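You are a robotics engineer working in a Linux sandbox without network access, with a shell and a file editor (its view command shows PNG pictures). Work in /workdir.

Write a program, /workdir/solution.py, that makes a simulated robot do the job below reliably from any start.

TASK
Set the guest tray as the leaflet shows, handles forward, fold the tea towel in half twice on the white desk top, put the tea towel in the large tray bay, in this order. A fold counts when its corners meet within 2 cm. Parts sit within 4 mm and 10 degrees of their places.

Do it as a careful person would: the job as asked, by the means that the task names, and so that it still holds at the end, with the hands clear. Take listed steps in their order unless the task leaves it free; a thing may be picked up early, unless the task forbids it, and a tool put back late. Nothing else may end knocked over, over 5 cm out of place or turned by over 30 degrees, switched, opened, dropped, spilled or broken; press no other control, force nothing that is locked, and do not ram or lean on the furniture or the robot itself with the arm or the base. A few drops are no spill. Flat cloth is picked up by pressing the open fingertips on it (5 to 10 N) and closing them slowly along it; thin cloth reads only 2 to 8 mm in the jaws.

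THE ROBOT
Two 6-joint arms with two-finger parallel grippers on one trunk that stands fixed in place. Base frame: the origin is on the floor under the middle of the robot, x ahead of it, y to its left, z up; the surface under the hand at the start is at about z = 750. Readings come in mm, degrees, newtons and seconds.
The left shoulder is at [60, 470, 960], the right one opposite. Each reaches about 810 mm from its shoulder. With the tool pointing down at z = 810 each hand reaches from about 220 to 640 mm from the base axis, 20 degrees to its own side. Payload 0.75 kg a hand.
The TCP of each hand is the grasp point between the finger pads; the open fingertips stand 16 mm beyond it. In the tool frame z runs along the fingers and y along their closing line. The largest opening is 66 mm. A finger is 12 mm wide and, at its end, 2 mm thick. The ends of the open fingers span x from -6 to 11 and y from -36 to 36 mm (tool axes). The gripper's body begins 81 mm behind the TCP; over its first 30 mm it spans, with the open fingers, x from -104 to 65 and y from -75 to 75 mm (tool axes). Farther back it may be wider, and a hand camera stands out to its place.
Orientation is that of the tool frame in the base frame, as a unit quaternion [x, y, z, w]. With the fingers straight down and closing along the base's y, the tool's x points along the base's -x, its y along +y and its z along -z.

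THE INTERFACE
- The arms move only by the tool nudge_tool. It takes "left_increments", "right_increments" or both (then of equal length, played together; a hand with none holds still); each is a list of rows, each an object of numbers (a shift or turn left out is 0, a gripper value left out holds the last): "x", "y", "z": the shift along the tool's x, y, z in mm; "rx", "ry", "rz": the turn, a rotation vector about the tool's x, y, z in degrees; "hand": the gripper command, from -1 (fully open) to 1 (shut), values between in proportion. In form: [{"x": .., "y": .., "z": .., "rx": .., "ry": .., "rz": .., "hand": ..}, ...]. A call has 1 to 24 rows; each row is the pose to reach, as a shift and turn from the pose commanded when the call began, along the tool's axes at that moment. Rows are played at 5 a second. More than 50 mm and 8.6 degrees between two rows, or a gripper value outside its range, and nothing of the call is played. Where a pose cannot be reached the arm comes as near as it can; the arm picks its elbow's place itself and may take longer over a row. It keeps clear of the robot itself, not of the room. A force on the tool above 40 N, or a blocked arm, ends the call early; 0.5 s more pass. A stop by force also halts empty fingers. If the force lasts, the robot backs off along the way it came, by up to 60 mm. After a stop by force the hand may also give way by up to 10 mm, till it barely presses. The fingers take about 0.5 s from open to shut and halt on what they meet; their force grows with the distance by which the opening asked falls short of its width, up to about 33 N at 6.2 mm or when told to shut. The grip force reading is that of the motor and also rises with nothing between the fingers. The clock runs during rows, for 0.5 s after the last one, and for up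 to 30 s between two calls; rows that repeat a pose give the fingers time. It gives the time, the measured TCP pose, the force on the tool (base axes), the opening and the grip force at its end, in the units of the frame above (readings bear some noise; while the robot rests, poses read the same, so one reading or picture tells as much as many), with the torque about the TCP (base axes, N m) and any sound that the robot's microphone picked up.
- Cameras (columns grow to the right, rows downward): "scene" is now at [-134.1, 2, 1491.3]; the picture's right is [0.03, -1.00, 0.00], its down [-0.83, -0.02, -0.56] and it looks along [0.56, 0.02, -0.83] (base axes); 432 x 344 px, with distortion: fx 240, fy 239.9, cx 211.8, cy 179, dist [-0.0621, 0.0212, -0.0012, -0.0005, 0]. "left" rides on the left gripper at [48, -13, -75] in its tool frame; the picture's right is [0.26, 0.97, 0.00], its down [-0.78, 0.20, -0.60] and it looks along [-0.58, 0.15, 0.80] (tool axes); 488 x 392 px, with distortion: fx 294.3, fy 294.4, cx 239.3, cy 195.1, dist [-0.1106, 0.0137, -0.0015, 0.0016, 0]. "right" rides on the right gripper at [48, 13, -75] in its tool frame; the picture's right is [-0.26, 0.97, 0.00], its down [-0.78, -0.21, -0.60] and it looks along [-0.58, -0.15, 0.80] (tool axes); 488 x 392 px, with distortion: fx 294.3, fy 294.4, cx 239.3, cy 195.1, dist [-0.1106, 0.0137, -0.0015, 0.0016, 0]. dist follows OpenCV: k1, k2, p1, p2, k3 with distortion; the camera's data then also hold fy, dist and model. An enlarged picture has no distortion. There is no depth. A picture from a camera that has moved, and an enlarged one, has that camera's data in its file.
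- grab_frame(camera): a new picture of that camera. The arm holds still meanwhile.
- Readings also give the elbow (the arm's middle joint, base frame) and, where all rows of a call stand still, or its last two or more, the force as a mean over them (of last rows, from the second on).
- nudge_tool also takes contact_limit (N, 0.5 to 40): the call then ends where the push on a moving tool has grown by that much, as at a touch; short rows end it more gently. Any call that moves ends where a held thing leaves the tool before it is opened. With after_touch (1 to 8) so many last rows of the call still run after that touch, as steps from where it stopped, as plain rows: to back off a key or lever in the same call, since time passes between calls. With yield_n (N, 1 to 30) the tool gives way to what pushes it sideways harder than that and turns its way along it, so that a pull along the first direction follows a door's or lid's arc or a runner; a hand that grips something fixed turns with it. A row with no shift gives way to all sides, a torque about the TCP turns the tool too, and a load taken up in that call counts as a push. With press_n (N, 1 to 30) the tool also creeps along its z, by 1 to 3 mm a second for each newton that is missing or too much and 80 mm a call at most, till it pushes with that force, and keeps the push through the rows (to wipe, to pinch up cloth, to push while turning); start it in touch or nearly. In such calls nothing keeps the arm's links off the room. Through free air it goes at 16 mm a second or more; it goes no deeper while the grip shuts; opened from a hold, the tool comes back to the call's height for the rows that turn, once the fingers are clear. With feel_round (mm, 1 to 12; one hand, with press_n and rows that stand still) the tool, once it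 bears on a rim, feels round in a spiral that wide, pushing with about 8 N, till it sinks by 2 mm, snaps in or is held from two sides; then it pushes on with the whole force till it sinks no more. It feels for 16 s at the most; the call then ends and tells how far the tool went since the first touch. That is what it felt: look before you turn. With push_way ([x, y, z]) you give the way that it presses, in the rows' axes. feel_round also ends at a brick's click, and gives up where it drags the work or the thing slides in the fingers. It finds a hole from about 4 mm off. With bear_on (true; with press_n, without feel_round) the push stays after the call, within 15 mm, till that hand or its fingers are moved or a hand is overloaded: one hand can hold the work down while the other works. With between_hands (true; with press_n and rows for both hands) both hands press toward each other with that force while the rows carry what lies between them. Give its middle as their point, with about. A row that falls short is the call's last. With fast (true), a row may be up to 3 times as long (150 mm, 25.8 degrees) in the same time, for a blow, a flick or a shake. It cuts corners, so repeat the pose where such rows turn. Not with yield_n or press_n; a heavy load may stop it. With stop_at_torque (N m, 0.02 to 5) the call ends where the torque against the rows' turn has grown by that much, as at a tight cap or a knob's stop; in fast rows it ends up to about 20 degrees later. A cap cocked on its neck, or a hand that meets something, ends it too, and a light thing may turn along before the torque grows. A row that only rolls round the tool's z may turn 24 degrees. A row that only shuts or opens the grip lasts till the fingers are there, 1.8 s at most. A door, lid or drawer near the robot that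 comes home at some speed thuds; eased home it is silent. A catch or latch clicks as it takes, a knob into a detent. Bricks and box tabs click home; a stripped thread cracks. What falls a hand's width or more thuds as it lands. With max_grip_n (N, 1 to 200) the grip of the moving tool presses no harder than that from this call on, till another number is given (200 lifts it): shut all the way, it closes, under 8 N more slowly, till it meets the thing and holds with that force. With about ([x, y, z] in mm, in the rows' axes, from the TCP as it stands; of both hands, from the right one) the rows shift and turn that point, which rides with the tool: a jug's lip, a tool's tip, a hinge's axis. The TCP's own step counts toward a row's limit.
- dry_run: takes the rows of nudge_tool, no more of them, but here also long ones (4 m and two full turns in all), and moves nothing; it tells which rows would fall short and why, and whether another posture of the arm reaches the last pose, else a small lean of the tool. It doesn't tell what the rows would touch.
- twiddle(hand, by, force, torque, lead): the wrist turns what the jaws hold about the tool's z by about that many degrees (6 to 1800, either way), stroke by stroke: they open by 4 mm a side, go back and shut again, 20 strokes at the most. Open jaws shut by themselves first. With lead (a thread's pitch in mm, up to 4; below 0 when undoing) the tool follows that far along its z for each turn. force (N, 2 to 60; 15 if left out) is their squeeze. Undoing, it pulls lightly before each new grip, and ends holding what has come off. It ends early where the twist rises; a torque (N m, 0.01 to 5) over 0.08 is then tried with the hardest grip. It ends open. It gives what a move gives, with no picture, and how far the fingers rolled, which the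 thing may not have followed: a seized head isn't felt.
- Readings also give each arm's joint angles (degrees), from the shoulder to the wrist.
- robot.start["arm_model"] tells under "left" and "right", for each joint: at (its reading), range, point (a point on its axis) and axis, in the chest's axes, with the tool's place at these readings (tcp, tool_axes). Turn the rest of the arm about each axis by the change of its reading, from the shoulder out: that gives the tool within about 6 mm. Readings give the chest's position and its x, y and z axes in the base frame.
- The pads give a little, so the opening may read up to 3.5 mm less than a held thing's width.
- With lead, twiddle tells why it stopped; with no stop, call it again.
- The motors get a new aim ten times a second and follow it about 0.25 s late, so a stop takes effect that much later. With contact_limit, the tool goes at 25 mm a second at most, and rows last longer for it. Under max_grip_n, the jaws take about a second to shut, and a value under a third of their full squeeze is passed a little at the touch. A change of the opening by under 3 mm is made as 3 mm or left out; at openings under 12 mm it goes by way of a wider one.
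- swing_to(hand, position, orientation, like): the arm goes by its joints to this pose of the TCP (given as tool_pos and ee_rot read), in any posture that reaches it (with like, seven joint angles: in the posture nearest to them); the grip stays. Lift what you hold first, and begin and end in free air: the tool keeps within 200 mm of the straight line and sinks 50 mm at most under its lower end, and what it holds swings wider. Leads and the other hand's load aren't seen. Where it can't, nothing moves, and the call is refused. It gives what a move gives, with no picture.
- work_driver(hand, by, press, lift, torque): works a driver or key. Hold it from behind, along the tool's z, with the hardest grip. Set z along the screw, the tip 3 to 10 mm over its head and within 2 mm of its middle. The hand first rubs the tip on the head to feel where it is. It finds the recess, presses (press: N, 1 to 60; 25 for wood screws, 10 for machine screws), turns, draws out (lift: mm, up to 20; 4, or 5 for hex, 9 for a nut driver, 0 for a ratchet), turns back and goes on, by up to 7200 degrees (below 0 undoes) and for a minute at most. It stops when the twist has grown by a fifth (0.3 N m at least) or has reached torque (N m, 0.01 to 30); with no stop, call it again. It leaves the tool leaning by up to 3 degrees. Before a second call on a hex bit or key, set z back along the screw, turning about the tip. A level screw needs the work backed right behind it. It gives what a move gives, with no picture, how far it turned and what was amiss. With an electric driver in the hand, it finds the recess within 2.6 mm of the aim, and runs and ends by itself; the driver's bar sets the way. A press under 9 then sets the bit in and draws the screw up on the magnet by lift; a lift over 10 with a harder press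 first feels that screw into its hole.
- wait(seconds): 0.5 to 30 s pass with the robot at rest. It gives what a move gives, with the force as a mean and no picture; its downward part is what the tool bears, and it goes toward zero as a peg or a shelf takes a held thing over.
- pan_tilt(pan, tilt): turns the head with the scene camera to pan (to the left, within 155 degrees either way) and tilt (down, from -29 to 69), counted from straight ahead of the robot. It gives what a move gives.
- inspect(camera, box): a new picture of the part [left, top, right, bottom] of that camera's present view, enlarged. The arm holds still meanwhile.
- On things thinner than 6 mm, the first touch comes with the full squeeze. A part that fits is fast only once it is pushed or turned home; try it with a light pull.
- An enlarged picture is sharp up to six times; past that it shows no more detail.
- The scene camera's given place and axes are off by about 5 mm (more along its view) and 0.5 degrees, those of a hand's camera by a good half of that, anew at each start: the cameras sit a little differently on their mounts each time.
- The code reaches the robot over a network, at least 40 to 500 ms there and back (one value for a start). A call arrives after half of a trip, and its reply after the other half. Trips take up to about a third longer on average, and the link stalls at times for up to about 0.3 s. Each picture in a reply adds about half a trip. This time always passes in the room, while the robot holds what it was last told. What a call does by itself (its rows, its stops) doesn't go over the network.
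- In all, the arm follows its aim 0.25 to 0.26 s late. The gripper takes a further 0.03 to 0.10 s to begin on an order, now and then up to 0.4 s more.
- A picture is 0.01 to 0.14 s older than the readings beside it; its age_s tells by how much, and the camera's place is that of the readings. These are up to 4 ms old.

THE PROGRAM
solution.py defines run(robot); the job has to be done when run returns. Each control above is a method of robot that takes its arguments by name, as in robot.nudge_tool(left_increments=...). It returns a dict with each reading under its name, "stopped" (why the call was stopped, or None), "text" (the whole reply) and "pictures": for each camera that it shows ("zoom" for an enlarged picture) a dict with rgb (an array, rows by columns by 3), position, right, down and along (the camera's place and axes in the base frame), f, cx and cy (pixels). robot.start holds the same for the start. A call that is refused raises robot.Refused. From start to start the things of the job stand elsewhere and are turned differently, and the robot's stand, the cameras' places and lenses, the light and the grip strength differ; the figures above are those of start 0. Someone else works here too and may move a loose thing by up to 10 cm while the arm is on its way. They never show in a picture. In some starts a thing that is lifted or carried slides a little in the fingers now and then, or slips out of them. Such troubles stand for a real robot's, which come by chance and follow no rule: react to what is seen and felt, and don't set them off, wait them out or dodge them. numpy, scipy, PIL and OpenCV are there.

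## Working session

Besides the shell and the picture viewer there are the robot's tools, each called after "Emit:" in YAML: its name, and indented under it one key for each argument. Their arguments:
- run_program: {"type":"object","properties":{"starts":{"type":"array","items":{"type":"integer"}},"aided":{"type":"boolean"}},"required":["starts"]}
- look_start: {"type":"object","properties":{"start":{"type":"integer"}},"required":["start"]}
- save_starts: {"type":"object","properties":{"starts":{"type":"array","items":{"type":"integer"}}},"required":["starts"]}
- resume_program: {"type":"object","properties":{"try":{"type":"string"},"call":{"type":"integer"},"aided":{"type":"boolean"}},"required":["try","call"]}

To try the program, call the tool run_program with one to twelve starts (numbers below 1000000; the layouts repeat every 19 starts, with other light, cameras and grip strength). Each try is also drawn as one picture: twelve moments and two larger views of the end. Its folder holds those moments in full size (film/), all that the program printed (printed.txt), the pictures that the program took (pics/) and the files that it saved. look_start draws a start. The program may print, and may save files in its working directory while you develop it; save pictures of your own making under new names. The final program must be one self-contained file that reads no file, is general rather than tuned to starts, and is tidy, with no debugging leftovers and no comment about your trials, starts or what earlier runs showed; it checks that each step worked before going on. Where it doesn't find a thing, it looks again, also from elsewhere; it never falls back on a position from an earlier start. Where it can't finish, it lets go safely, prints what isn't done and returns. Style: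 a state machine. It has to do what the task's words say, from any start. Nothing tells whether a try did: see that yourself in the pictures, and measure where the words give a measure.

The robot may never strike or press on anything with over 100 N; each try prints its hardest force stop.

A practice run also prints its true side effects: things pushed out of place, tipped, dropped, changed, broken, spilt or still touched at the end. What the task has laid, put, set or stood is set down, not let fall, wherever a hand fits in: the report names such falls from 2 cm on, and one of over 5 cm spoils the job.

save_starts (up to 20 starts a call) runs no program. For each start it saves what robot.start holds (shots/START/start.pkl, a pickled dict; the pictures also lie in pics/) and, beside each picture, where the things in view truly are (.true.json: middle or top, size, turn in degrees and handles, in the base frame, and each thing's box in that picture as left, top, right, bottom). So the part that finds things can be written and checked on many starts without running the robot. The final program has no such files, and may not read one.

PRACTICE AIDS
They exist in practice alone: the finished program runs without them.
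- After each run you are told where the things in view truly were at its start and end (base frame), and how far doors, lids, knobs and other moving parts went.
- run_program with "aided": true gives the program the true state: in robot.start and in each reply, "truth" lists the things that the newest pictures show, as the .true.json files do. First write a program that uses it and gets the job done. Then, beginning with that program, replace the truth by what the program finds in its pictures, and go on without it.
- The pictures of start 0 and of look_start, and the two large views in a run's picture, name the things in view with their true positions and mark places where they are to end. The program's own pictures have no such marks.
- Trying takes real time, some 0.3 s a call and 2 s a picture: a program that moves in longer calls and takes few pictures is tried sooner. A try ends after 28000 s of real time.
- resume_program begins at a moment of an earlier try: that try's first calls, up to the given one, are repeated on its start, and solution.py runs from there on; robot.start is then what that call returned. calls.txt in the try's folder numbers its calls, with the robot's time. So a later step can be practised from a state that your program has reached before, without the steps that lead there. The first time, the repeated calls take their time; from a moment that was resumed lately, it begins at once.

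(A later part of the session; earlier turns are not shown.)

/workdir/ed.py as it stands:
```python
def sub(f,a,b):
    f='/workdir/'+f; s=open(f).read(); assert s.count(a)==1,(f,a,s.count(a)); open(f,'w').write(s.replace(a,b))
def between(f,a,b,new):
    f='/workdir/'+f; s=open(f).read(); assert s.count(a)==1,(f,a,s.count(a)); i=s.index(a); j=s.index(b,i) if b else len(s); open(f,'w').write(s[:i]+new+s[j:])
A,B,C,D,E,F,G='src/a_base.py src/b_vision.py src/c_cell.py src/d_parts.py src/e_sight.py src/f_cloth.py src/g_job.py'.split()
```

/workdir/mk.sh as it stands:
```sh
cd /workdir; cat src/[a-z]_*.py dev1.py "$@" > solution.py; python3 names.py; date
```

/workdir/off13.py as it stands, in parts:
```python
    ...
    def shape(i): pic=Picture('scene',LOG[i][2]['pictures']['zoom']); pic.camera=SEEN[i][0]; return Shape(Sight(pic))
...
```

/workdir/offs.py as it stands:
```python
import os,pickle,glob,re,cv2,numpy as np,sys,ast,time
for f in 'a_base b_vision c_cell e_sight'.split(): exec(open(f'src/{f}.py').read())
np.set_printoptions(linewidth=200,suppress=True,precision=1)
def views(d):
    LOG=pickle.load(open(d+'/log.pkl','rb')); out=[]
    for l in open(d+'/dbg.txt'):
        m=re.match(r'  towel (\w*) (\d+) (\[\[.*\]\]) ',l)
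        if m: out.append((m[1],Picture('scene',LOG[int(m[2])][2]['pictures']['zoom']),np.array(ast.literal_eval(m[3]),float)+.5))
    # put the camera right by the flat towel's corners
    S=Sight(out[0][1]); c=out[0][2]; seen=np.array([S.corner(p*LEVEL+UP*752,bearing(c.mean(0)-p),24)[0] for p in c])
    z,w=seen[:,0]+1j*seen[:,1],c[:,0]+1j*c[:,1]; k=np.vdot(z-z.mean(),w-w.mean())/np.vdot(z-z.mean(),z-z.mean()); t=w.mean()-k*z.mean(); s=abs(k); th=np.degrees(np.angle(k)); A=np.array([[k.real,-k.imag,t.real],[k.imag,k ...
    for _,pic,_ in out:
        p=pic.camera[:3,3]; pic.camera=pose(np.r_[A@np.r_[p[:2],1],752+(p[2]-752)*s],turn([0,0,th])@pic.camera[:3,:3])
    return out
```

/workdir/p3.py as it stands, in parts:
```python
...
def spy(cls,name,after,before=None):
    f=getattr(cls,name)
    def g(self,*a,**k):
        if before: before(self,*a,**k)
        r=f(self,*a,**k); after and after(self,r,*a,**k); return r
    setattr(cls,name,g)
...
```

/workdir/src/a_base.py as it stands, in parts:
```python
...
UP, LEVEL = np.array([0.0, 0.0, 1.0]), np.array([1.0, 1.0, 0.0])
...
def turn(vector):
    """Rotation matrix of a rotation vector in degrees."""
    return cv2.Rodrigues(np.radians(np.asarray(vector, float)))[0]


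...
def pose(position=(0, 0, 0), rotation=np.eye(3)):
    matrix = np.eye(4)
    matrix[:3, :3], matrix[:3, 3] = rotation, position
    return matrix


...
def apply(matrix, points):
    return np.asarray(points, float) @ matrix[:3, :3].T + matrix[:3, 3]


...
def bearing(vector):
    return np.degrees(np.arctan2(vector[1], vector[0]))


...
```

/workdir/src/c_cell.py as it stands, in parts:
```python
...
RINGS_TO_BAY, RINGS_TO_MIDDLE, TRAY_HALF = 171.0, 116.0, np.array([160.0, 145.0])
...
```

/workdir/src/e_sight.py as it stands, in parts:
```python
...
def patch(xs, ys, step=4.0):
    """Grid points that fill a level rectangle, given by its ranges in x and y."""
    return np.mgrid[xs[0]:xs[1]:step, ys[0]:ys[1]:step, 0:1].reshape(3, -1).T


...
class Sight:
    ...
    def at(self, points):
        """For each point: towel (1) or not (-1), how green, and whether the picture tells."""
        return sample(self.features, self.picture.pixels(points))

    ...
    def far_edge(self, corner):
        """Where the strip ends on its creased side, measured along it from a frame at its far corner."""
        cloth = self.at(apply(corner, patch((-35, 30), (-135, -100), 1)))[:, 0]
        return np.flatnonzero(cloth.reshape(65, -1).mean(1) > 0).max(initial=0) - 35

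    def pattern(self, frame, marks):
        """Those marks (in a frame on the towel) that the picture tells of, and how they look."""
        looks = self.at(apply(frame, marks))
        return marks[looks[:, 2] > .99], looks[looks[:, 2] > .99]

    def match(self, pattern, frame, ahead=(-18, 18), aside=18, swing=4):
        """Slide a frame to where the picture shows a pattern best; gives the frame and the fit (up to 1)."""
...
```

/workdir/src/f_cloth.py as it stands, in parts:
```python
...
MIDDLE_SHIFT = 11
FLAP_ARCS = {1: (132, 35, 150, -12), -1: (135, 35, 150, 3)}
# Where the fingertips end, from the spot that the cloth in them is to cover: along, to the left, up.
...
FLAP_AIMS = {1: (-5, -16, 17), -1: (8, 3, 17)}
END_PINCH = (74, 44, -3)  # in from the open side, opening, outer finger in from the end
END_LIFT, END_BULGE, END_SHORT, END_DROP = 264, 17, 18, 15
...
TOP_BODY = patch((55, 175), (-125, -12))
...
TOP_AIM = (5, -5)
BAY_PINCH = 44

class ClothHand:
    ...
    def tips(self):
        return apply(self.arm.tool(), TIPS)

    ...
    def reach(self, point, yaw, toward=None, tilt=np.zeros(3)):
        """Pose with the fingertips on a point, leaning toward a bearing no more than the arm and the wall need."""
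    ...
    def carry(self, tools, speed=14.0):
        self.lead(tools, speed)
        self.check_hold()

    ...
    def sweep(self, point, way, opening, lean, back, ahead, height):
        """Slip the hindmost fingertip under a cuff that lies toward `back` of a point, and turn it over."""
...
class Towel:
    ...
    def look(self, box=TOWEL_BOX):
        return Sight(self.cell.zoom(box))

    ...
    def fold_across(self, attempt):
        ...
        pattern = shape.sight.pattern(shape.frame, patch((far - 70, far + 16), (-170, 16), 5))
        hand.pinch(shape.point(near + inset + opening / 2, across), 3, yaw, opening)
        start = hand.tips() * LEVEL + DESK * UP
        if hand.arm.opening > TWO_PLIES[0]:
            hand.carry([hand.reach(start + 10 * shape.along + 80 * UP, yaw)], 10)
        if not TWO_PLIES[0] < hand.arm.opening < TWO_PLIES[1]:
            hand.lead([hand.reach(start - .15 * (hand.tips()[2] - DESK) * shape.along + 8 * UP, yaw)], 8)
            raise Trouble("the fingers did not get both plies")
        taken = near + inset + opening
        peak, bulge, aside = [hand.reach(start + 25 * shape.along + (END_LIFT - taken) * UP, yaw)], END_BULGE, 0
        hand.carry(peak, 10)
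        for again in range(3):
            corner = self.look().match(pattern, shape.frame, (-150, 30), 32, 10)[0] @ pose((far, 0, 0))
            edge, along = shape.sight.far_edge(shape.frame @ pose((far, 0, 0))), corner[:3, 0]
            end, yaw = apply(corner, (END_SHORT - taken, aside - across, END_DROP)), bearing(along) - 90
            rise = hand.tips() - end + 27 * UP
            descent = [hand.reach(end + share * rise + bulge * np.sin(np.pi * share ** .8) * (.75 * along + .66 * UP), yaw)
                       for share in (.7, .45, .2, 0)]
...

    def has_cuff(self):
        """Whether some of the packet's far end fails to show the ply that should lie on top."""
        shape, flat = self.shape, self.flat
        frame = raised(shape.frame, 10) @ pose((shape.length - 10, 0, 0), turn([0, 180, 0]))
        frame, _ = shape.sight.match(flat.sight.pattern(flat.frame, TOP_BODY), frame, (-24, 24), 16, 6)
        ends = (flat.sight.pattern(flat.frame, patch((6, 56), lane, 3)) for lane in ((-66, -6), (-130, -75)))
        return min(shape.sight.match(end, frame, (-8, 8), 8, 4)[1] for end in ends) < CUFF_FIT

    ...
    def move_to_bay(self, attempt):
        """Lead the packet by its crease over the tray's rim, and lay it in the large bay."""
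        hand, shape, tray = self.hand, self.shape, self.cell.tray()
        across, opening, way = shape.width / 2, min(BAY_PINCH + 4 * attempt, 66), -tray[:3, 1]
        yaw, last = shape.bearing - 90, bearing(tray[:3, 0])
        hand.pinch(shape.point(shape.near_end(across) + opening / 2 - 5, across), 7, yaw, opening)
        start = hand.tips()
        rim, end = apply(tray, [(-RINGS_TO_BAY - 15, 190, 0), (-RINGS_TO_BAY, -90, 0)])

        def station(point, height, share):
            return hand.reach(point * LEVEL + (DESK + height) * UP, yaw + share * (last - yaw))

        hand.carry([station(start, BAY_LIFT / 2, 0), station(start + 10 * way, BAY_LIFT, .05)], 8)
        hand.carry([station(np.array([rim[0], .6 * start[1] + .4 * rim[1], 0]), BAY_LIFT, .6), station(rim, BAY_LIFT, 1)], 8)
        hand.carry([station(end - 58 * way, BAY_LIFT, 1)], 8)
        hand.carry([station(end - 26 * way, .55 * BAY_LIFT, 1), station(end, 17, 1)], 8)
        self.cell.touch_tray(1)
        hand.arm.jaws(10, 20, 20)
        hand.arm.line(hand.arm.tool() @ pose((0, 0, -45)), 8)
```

```bash
cd /workdir && cat an37.py && cat cmp4.py && cat smoke3.py && cat an30.py
```

```text
exec(open('/workdir/offs.py').read())
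import re
nums=lambda t:[float(x) for x in re.findall(r'-?\d+\.?\d*',t)]
O=[]
for run in sys.argv[1:]:
  for d in sorted(glob.glob(f'/workdir/runs/{run}_*')):
    LOG=pickle.load(open(d+'/log.pkl','rb')); SEEN={i:(cam,c) for i,cam,c in pickle.load(open(d+'/seen.pkl','rb'))}; idx=[]
    def sight(i):
        pic=Picture('scene',LOG[i][2]['pictures']['zoom']); pic.camera,c=SEEN[i]; return Sight(pic),c
    L=open(d+'/dbg.txt').read().split('\n')
    for k,l in enumerate(L):
        if l.startswith('SURVEY'): idx.append(int(l.split()[1]))
        if l.startswith('STEP fold_across'): break
    (s0,c0),(s1,c1)=sight(idx[-2]),sight(idx[-1]); a,b=Shape(s0),Shape(s1); T=inverse(b.frame)
    e=apply(T,a.point(a.length,0)); c3,c2=apply(T,c1[3]),apply(T,c1[2])
    out=[]
    for k,l in enumerate(L):
        if l.startswith('  towel'): last=int(l.split()[1])
        if l.startswith('  MISS'):
            s,c=sight(last); m=nums(l); u=b.along
            f=lying(c[3]-m[4]*u-m[5]*b.left,b.bearing); cloth=s.at(apply(f,patch((-260,-150),(-120,-30),1)))[:,0].reshape(110,-1).mean(1)
            out.append((int(np.flatnonzero(cloth>0).min(initial=109))-260,round(m[0]+m[2])))
    O.append((c3[1],c2[1],e[1])); print(d[-3:],'c3 %.0f c2 %.0f before %.0f'%O[-1],out)
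O=np.array(O); mid=(O[:,0]+O[:,1])/2
for g in (0,.5,.75,1): print(g,'c3',(O[:,0]-g*O[:,2]).mean().round(1),(O[:,0]-g*O[:,2]).std().round(1),'mid',(mid-g*O[:,2]).mean().round(1),(mid-g*O[:,2]).std().round(1))
import sys,re,glob,numpy as np,ast
for run in sys.argv[1:]:
  for d in sorted(glob.glob(f'runs/{run}_*'),key=lambda s:int(s.split('start')[1])):
    n=int(d.split('start')[1]); out=[f'{n}/{n%19}']; step=''
    for l in open(d+'/dbg.txt'):
        if l.startswith('VARIANT'): out.append(l[8:].strip()+' |')
        if l.startswith('STEP'): w=l.split(); step=dict(slide='sl',carry_middle='M',lay_flap='F' if w[2:3]==['1'] else 'N',fold_across='X',open_cuff='cuff',move_to_bay='B').get(w[1],w[1]); out.append(step)
        if l.startswith('    closed'): out[-1]+='/%.1f'%float(l.split()[-1])
        if l.startswith('  fit'): out.append('fit'+','.join(x[1:] for x in l.split()[1:]))
        if l.startswith('PRINT') and not re.match(r'PRINT \d+ (real|gap)',l): out.append('!'+('slip' if 'left the tool' in l else 'force' if 'force' in l else l.split(':')[-1].strip()[-22:].replace(' ','_')))
        if l.startswith('Traceback'): out.append('CRASH')
        m=re.match(r'SURVEY (\d+) (\[\[.*\]\]) (\S+)',l)
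        if m and step:
            c=np.array(ast.literal_eval(m[2]),float); u=c[3]-c[0]; u[2]=0; u/=np.linalg.norm(u)+1e-9; packet=np.linalg.norm(c[3]-c[0])<200
            if packet: u=np.array([0,1,0.]) if m[3]=='BAY' else np.array([np.cos(np.radians(float(l.split()[-1]))),np.sin(np.radians(float(l.split()[-1]))),0])
            v=np.array([-u[1],u[0],0]); f=lambda w:'(%d,%d)'%(round(w@u),round(w@v))
            if step=='sl': out.append(m[3])
            elif packet: out.append(''.join(f(c[k]-c[3]) for k in range(3))+'=%d/%d'%tuple(max(np.linalg.norm((a-b)[:k]) for a in c for b in c) for k in(2,3)))
            elif step=='M': out.append('%d,%d'%((c[1]-c[0])@v,(c[2]-c[3])@v))
            elif step=='N' and np.linalg.norm(c[2]-c[3])>60: out.append(f(c[1]-c[0]))
            else: out.append(f(c[1]-c[0])+f(c[2]-c[3]))
    print(*out)
# kinematic mock; scene pictures come from an old cloth run by the step in hand
import sys,os,pickle,re,traceback,numpy as np
exec(open('mock.py').read().split('for n in sys.argv')[0].replace("os.environ.get('LOGF','/workdir/runs/011_start20/log.pkl')",repr(os.path.abspath(sys.argv[1])+'/log.pkl')))
tags={}
for l in open(sys.argv[1]+'/dbg.txt'):
    m=re.match(r'  towel (\w+) (\d+)',l)
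    if m: tags.setdefault(m[1],[]).append(LOG[int(m[2])][2])
code=open('solution.py').read(); os.makedirs('/tmp/sm/start'+sys.argv[2],exist_ok=True); os.chdir('/tmp/sm/start'+sys.argv[2]); G={}; exec(compile(code,'sol','exec'),G)
m=Mock(); now=[next(r for n,_,r in LOG if n=='inspect')]; m.inspect=lambda **k:now[0]
J=G['Job'](G['Rec'](m)); G['variant'](int(sys.argv[2])); c=J.cell; c.make_way(); now[0]=[r for n,_,r in LOG if n=='inspect'][1]; c.find_rings()
T=J.towel
for pic,steps in ((tags['begin'][0],[lambda:T.slide(),lambda:T.carry_middle(0)]),(tags['MID'][0],[]),(tags['FLAP'][0],[]),(tags['FLAP'][1],[]),(tags['SECOND'][0],[lambda:T.open_cuff(0)])):
    now[0]=pic; s=J.check_towel(); print(s.__name__)
    for f in steps+[s]: f()
print('ok',m.n,m.state['clock'])
import sys,re,glob,numpy as np,ast
np.set_printoptions(linewidth=200,suppress=True,precision=0)
for d in sorted(glob.glob(f'runs/{sys.argv[1]}_*'),key=lambda s:int(s.split('start')[1])):
    L=open(d+'/dbg.txt').read().split('\n'); out=[d[-3:]]; step=''; last=None
    for l in L:
        if l.startswith('STEP'): step=' '.join(l.split()[1:3]); first=last
        m=re.match(r'  towel \d+ (\[\[.*\]\])',l)
        if m:
            c=np.array(ast.literal_eval(m[1]),float)
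            if step=='lay_flap -1' and (c!=last).any() and 'N' in sys.argv[2]:
                u=first[3]-first[0]; u[2]=0; u/=np.linalg.norm(u); R=np.array([u,[-u[1],u[0],0]]); out.append('c0%s c1%s'%(R@(c[0]-first[0]),R@(c[1]-first[0])) if np.linalg.norm(c[1]-c[0])<50 else 'apex c0%s'%(R@(c[0]-first[0])))
            last=c
        if l.startswith('  MISS') and 'X' in sys.argv[2]: out.append(re.sub(r'\.\d*','',re.sub(r' +',' ',l[6:])).replace('[ ','[').replace(' ]',']')+' |')
        if l.startswith('  STAGE') and 'B' in sys.argv[2]: out.append(''.join(l.split()[2:])+' ')
    print(*out)
```

```bash
cd /workdir && cat src/c_cell.py
```

```text
# --------------------------------------------------------------- work cell

TRAY_FLOOR, TRAY_RIM = DESK + 5, DESK + 20
PLATE_EDGE, PLATE_TOP = 190.0, 835.0
RINGS_TO_BAY, RINGS_TO_MIDDLE, TRAY_HALF = 171.0, 116.0, np.array([160.0, 145.0])
SEARCH_LOW, SEARCH_HIGH = np.array([180.0, -620.0]), np.array([800.0, 660.0])
SHEET_HALF_WIDTH, SHEET_LENGTH, SHEET_SLOPE = 210.0, 300.0, np.array([0.49, 0.0, 0.872])
SHEET_TO_WALL = 172.0


def box_corners(low, high, top=DESK + 70):
    return np.array([(x, y, z) for x in (low[0], high[0]) for y in (low[1], high[1]) for z in (DESK, top)])


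def gripper_points(opening=66.0):
    """Points on the outside of the fingers and of the gripper's body, in the tool frame."""
    points = []
    for back in (0, 8, 16, 26, 36, 50, 65, 80, 97):
        points += [(x, side * (opening / 2 + y), 16 - back) for side in (1, -1) for y in (0, 2.5 + .41 * back)
                   for x in np.linspace(max(-3 - .35 * back, -28), min(8.5 + .22 * back, 24), 3)]
    for x, y, z in (((-30, 30), 75, (-81, -115)), ((-104, -50), 27, (-84, -140)), ((36, 66), 30, (-66, -100)),
                    ((-40, 50), 38, (-115, -200))):
        points += [(a, b, c) for a in np.linspace(*x, 4) for b in np.linspace(-y, y, 2 + y // 10) for c in z]
    return np.array(points, float)


GRIPPER = gripper_points()


class Cell:
    """The two arms, the cameras, and what is known of the desk."""

    def __init__(self, robot):
        self.robot, self.world = robot, World()
        self.arms = {side: Arm(robot, side, lambda side=side: self.world.x[self.world.arm[side]]) for side in SIDES}
        self.overview = Picture("scene", robot.start["pictures"]["scene"])
        self.first_sights = {side: Picture(side, robot.start["pictures"][side], self.arms[side]) for side in SIDES}
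        self.leaflet = None

    def photo(self, arm):
        picture = Picture(arm.side, self.robot.grab_frame(camera=arm.side)["pictures"][arm.side], arm)
        self.world.aim(picture)
        return picture

    def zoom(self, points):
        """An enlarged scene picture that takes in these points."""
        self.world.aim(self.overview)
        pixels = np.clip(self.overview.pixels(points), 0, np.array(self.overview.light.shape[::-1]) - 1)
        box = [int(value) for value in np.r_[pixels.min(0), np.ceil(pixels.max(0))]]
        picture = Picture("scene", self.robot.inspect(camera="scene", box=box)["pictures"]["zoom"])
        self.world.aim(picture)
        return picture

    def park(self, arm):
        """Take an arm up and aside, out of the scene camera's view."""
        outward = np.sign(SHOULDER[arm.side][1])
        aside = tool_pose(np.array([300, 540 * outward, DESK + 260]), 10 * outward, 0)
        if np.linalg.norm((arm.tool() - aside)[:3, 3]) > 30:
            self.travel(arm, aside)

    def make_way(self, arm=None):
        """Park every arm but this one."""
        for other in self.arms.values():
            if other is not arm:
                self.park(other)

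    def wall(self):
        """The x of the wall behind the desk, which the leaflet stands before."""
        return np.inf if self.leaflet is None else self.leaflet[0, 3] + SHEET_TO_WALL

    def clearance(self, points, but=(), floor=TRAY_RIM):
        """Least gap between the points (..., n, 3) and the floor, the robot's plate, the wall, the leaflet and the things."""
        world = self.world
        gaps = [points[..., 2] - floor, np.maximum(points[..., 0] - PLATE_EDGE, points[..., 2] - PLATE_TOP),
                self.wall() - points[..., 0]]
        for thing in world.holders + world.cups:
            if thing.found and thing not in but:
                offset = points - world.top(thing)
                gaps.append(np.maximum(np.linalg.norm(offset[..., :2], axis=-1) - thing.top_radius, offset[..., 2]))
                if thing.kind == "holder":
                    gaps.append(self.handle_gap(points, thing))
        if self.leaflet is not None:
            x, y, z = np.moveaxis(apply(inverse(self.leaflet), points), -1, 0)
            ahead = z * SHEET_SLOPE[0] - x * SHEET_SLOPE[2]
            gaps.append(np.max([ahead, abs(y) - SHEET_HALF_WIDTH, z - SHEET_LENGTH * SHEET_SLOPE[2]], 0) - 5)
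        return np.min(gaps, 0).min(-1)

    def handle_gap(self, points, holder):
        offset = points - self.world.top(holder) - 41 * heading(holder.handle())
        return np.maximum(np.linalg.norm(offset[..., :2], axis=-1) - 9, offset[..., 2])

    def travel(self, arm, goal, body=GRIPPER, but=()):
        """Move through free air to a pose, by the first of some routes that is clear."""
        start, end = arm.q, arm.solve(goal)
        if end is None:
            raise Trouble(f"a pose is beyond the reach of the {arm.side} arm")

        def gap(q):
            return self.clearance(apply(arm.tool(q), body), but)

        def lifted(q, height, back):
            tool = raised(arm.tool(q), height)
            tool[:2, 3] -= back * heading(q[0])[:2]
            return arm.solve(tool) if arm.margin(tool) > -8 else q

        wanted, rated = min(12, gap(start) - 2, gap(end) - 2), []
        for height, back in ((0, 0), (25, 0), (0, 50), (50, 0), (50, 60), (50, 130), (100, 30), (100, 130)):
            route = [start, lifted(start, height, back), lifted(end, height, back), end] if height + back else [start, end]
            least = min(gap(q) for a, b in zip(route, route[1:])
                        for q in np.linspace(a, b, 3 + int(abs(b - a).max() / 3)))
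            rated.append((least, route))
            if least >= wanted:
                break
        arm.swing(max(rated, key=lambda pair: pair[0])[1])

    def find_rings(self):
        """Find the tray by its four rings."""
        world, low, high = self.world, np.array([330.0, -260.0]), np.array([660.0, 320.0])
        for _ in range(2):
            picture = self.zoom(box_corners(low, high, DESK + 20))
            feet = [world.foot(ring) for ring in world.rings if world.spot(picture, ring, low, high, TRAY_FLOOR, .1)]
            if len(feet) < 2:
                low, high = SEARCH_LOW, SEARCH_HIGH
                continue
            low, high = np.min(feet, 0)[:2] - 110, np.max(feet, 0)[:2] + 110
        if len(world.learn(picture, world.rings)[0]) < 4:
            raise Trouble("the tray's rings were not found")

    def tray(self):
        """Pose of the tray: at the middle of the row of rings, x pointing away from the large bay."""
        feet = np.array([self.world.foot(ring) for ring in self.world.rings])
        row = np.linalg.svd(feet - feet.mean(0))[2][0]
        return pose(feet.mean(0), turn([0, 0, bearing(row * np.sign(row[1])) - 90]))

    def find_leaflet(self):
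        """Find the leaning sheet behind the tray by its outline: it is warmer in tone than the room."""
        middle = self.tray()[:3, 3] * [1, 1, 0] + [90, -70, DESK]
        picture = self.zoom(np.vstack([box_corners(middle - [60, 300, 0], middle + [0, 300, 0]), middle + [200, 0, 280]]))
        warmth = (picture.rgb[..., 0] - picture.rgb[..., 2]) / picture.light

        def outline(grow):
            corners = [side * (SHEET_HALF_WIDTH + grow) * heading(90) + up * SHEET_SLOPE for side, up in
                       ((1, -grow), (-1, -grow), (-1, SHEET_LENGTH + grow), (1, SHEET_LENGTH + grow))]
            return np.linspace(corners, np.roll(corners, 1, 0), 14)[1:-1].reshape(-1, 3)

        places, rated = middle + np.mgrid[-60:61:3, -120:121:3, 0:1].reshape(3, -1).T, []
        for yaw in range(-9, 10, 2):
            inside, outside = (sample(warmth, picture.pixels(places[:, None] + outline(grow) @ turn([0, 0, yaw]).T))
                               for grow in (-4, 4))
            scores = np.tanh((inside - outside) / .06).mean(1)
            rated.append((scores.max(), pose(places[np.argmax(scores)], turn([0, 0, yaw]))))
        score, self.leaflet = max(rated, key=lambda pair: pair[0])
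        if score < 0.25:
            raise Trouble("the leaflet was not found")

    def find_things(self, things):
        """Find holders and cups afresh, first beside the tray and then anywhere on the desk."""
        world, beside = self.world, self.tray()[1, 3] - 130
        for thing in things:
            thing.found = False
        for low, high in (((180, -600), (790, beside)), ((180, -640), (520, beside + 40)), ((450, -640), (800, beside + 40)),
                          ((180, beside - 40), (640, beside + 320)), ((180, beside + 240), (800, 660))):
            lost = [thing for thing in things if not thing.found]
            if not lost:
                break
            picture = self.zoom(box_corners(low, high))
            spotted = [thing for thing in lost if world.spot(picture, thing, low, high, DESK + 3, 3)]
            for thing in world.learn(picture, spotted + world.rings)[1]:
                thing.found = thing.kind == "ring"

    def touch_tray(self, shift):
        """Allow that a touch has slid the tray, and all that stands on it, by about `shift` mm."""
        world, to_tray = self.world, inverse(self.tray())
        world.jog([thing for thing in world.things if thing.found
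                   and (abs(apply(to_tray, world.foot(thing))[:2] + [RINGS_TO_MIDDLE, 0]) < TRAY_HALF).all()], shift)

    def check_things(self):
        """Look over the desk from above, and find anew whatever is not where it was."""
        world, loose, missed = self.world, self.world.holders + self.world.cups, []
        self.make_way()
        for near_tray in (True, False):
            group = [thing for thing in loose if thing.found and (world.foot(thing)[1] > self.tray()[1, 3] - 150) == near_tray]
            group += world.rings * near_tray
            if group:
                feet = np.array([world.foot(thing) for thing in group])
                missed += world.learn(self.zoom(box_corners(feet.min(0) - 60, feet.max(0) + 60)), group, near_tray)[1]
        for thing in loose:
            thing.found &= thing not in missed or bool(thing.kind == "holder" and world.cup_in(thing))
        self.find_things([thing for thing in loose if not thing.found])

    def calibrate(self, arm):
        """Show the rings to a hand's camera from several sides, to learn the errors of its arm."""
        world, tray, side = self.world, self.tray(), np.sign(SHOULDER[arm.side][1])
        world.seat_camera([self.first_sights[arm.side], self.photo(arm)])
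        views = [(25, 0, 18, (-50, 0, 185)), (45, -85, 8, (-70, 0, 130)), (50, -40, 30, (-20, 0, 125)),
                 (70, 25, 0, (-60, 0, 150)), (30, -15, 5, (-200, 0, 190))]
        if arm.side == "left":
            views += [(60, -55, 25, (-190, 0, 300)), (60, -100, 25, (-170, 0, 290))]
        confirmed = 0
        for along, yaw, lean, at in views:
            goal = tool_pose(apply(tray, (0, along * side, 0)), yaw * side, lean, at)
            for _ in range(20):
                if arm.margin(goal) < 12 or self.clearance(apply(goal, GRIPPER)) < 25:
                    goal[:3, 3] += 6 * unit(SHOULDER[arm.side] - goal[:3, 3])
            self.travel(arm, goal)
            picture = self.photo(arm)
            seen, _ = world.learn(picture, None if confirmed else world.rings, doubt=(64, 24, 12)[min(confirmed, 2)])
            confirmed += len(seen) >= 2
        if confirmed < 3:
            raise Trouble(f"the {arm.side} hand's camera did not find the rings")
```

```bash
cd /workdir && cat > e40.py <<'EOF'
from ed import *
sub(F,"-1: (135, 35, 150, 3)}","-1: (135, 35, 150, 8)}")
sub(F,"END_PINCH = (74, 44, -3)","END_PINCH = (76, 44, -3)")
sub(F,"BAY_PINCH = 44","BAY_PINCH = 58\nCREASE_TO_END = 188")
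sub(F,"(-RINGS_TO_BAY, -90, 0)])","(-RINGS_TO_BAY, -66, 0)])")
between(F,"        taken = near + inset + opening\n","    def has_cuff(self):",'''        taken, aside = near + inset + opening, 0
        lift = []
        for again in range(3):
            hand.carry(lift + [hand.reach(start + 25 * shape.along + (END_LIFT - taken) * UP, yaw)], 10)
            corner = self.look().match(pattern, shape.frame, (-150, 30), 32, 10)[0] @ pose((far, 0, 0))
            edge, along = shape.sight.far_edge(shape.frame @ pose((far, 0, 0))), corner[:3, 0]
            end = apply(corner, (END_SHORT - taken, aside - across, END_DROP))
            rise = hand.tips() - end + 27 * UP
            descent = [hand.reach(end + share * rise + END_BULGE * np.sin(np.pi * share ** .8) * (.75 * along + .66 * UP), bearing(along) - 90)
                       for share in (.7, .45, .2, 0)]
            hand.carry(descent, 10)
            sight = self.look()
            miss, drag = self.top_miss(sight, corner), (sight.far_edge(corner) - edge) * along
            self.spy(miss, drag, corner)
            ahead, left, _ = (miss - drag) @ corner[:3, :3]
            if again == 2 or -11 < ahead < 8 and abs(left) < 7:
                break
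            taken, aside, lift = taken + .8 * (ahead + 2), aside - .8 * left, descent[2::-1]
        hand.sweep(hand.tips(), along, 66, 8, 33, 40, 11)

    def top_miss(self, sight, corner):
        """How far the corner of the ply on top lies from where it should: roughly by the crease, finely by the stripes."""
        flat, goal = self.flat, corner @ pose((*TOP_AIM, 10), turn([0, 180, 0]))
        rough = np.clip(2 * (sight.near_edge(corner) + CREASE_TO_END), -16, 40)
        seen, fit = sight.match(flat.sight.pattern(flat.frame, TOP_BODY), goal, (-rough - 24, -rough + 24), 24, 8)
        return (seen - goal)[:3, 3] * (fit > .7)

''')
sub(E,'''    def pattern(self, frame, marks):''','''    def near_edge(self, corner):
        """Where the twice folded towel begins, measured along it from a frame at its far corner."""
        cloth = self.at(apply(corner, patch((-260, -150), (-120, -30), 1)))[:, 0]
        return np.flatnonzero(cloth.reshape(110, -1).mean(1) > 0).min(initial=109) - 260

    def pattern(self, frame, marks):''')
EOF
python3 e40.py && cat > p4.py <<'EOF'
STARTS=list(range(456,468))
def variant(n): pass
EOF
sh mk.sh p3.py p4.py && OMP_NUM_THREADS=1 python3 smoke3.py runs/022_start207 456
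```

```text
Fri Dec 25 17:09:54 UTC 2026
carry_middle
lay_near_flap
lay_near_flap
fold_across
move_to_bay
ok 91 257.09999999999485
```

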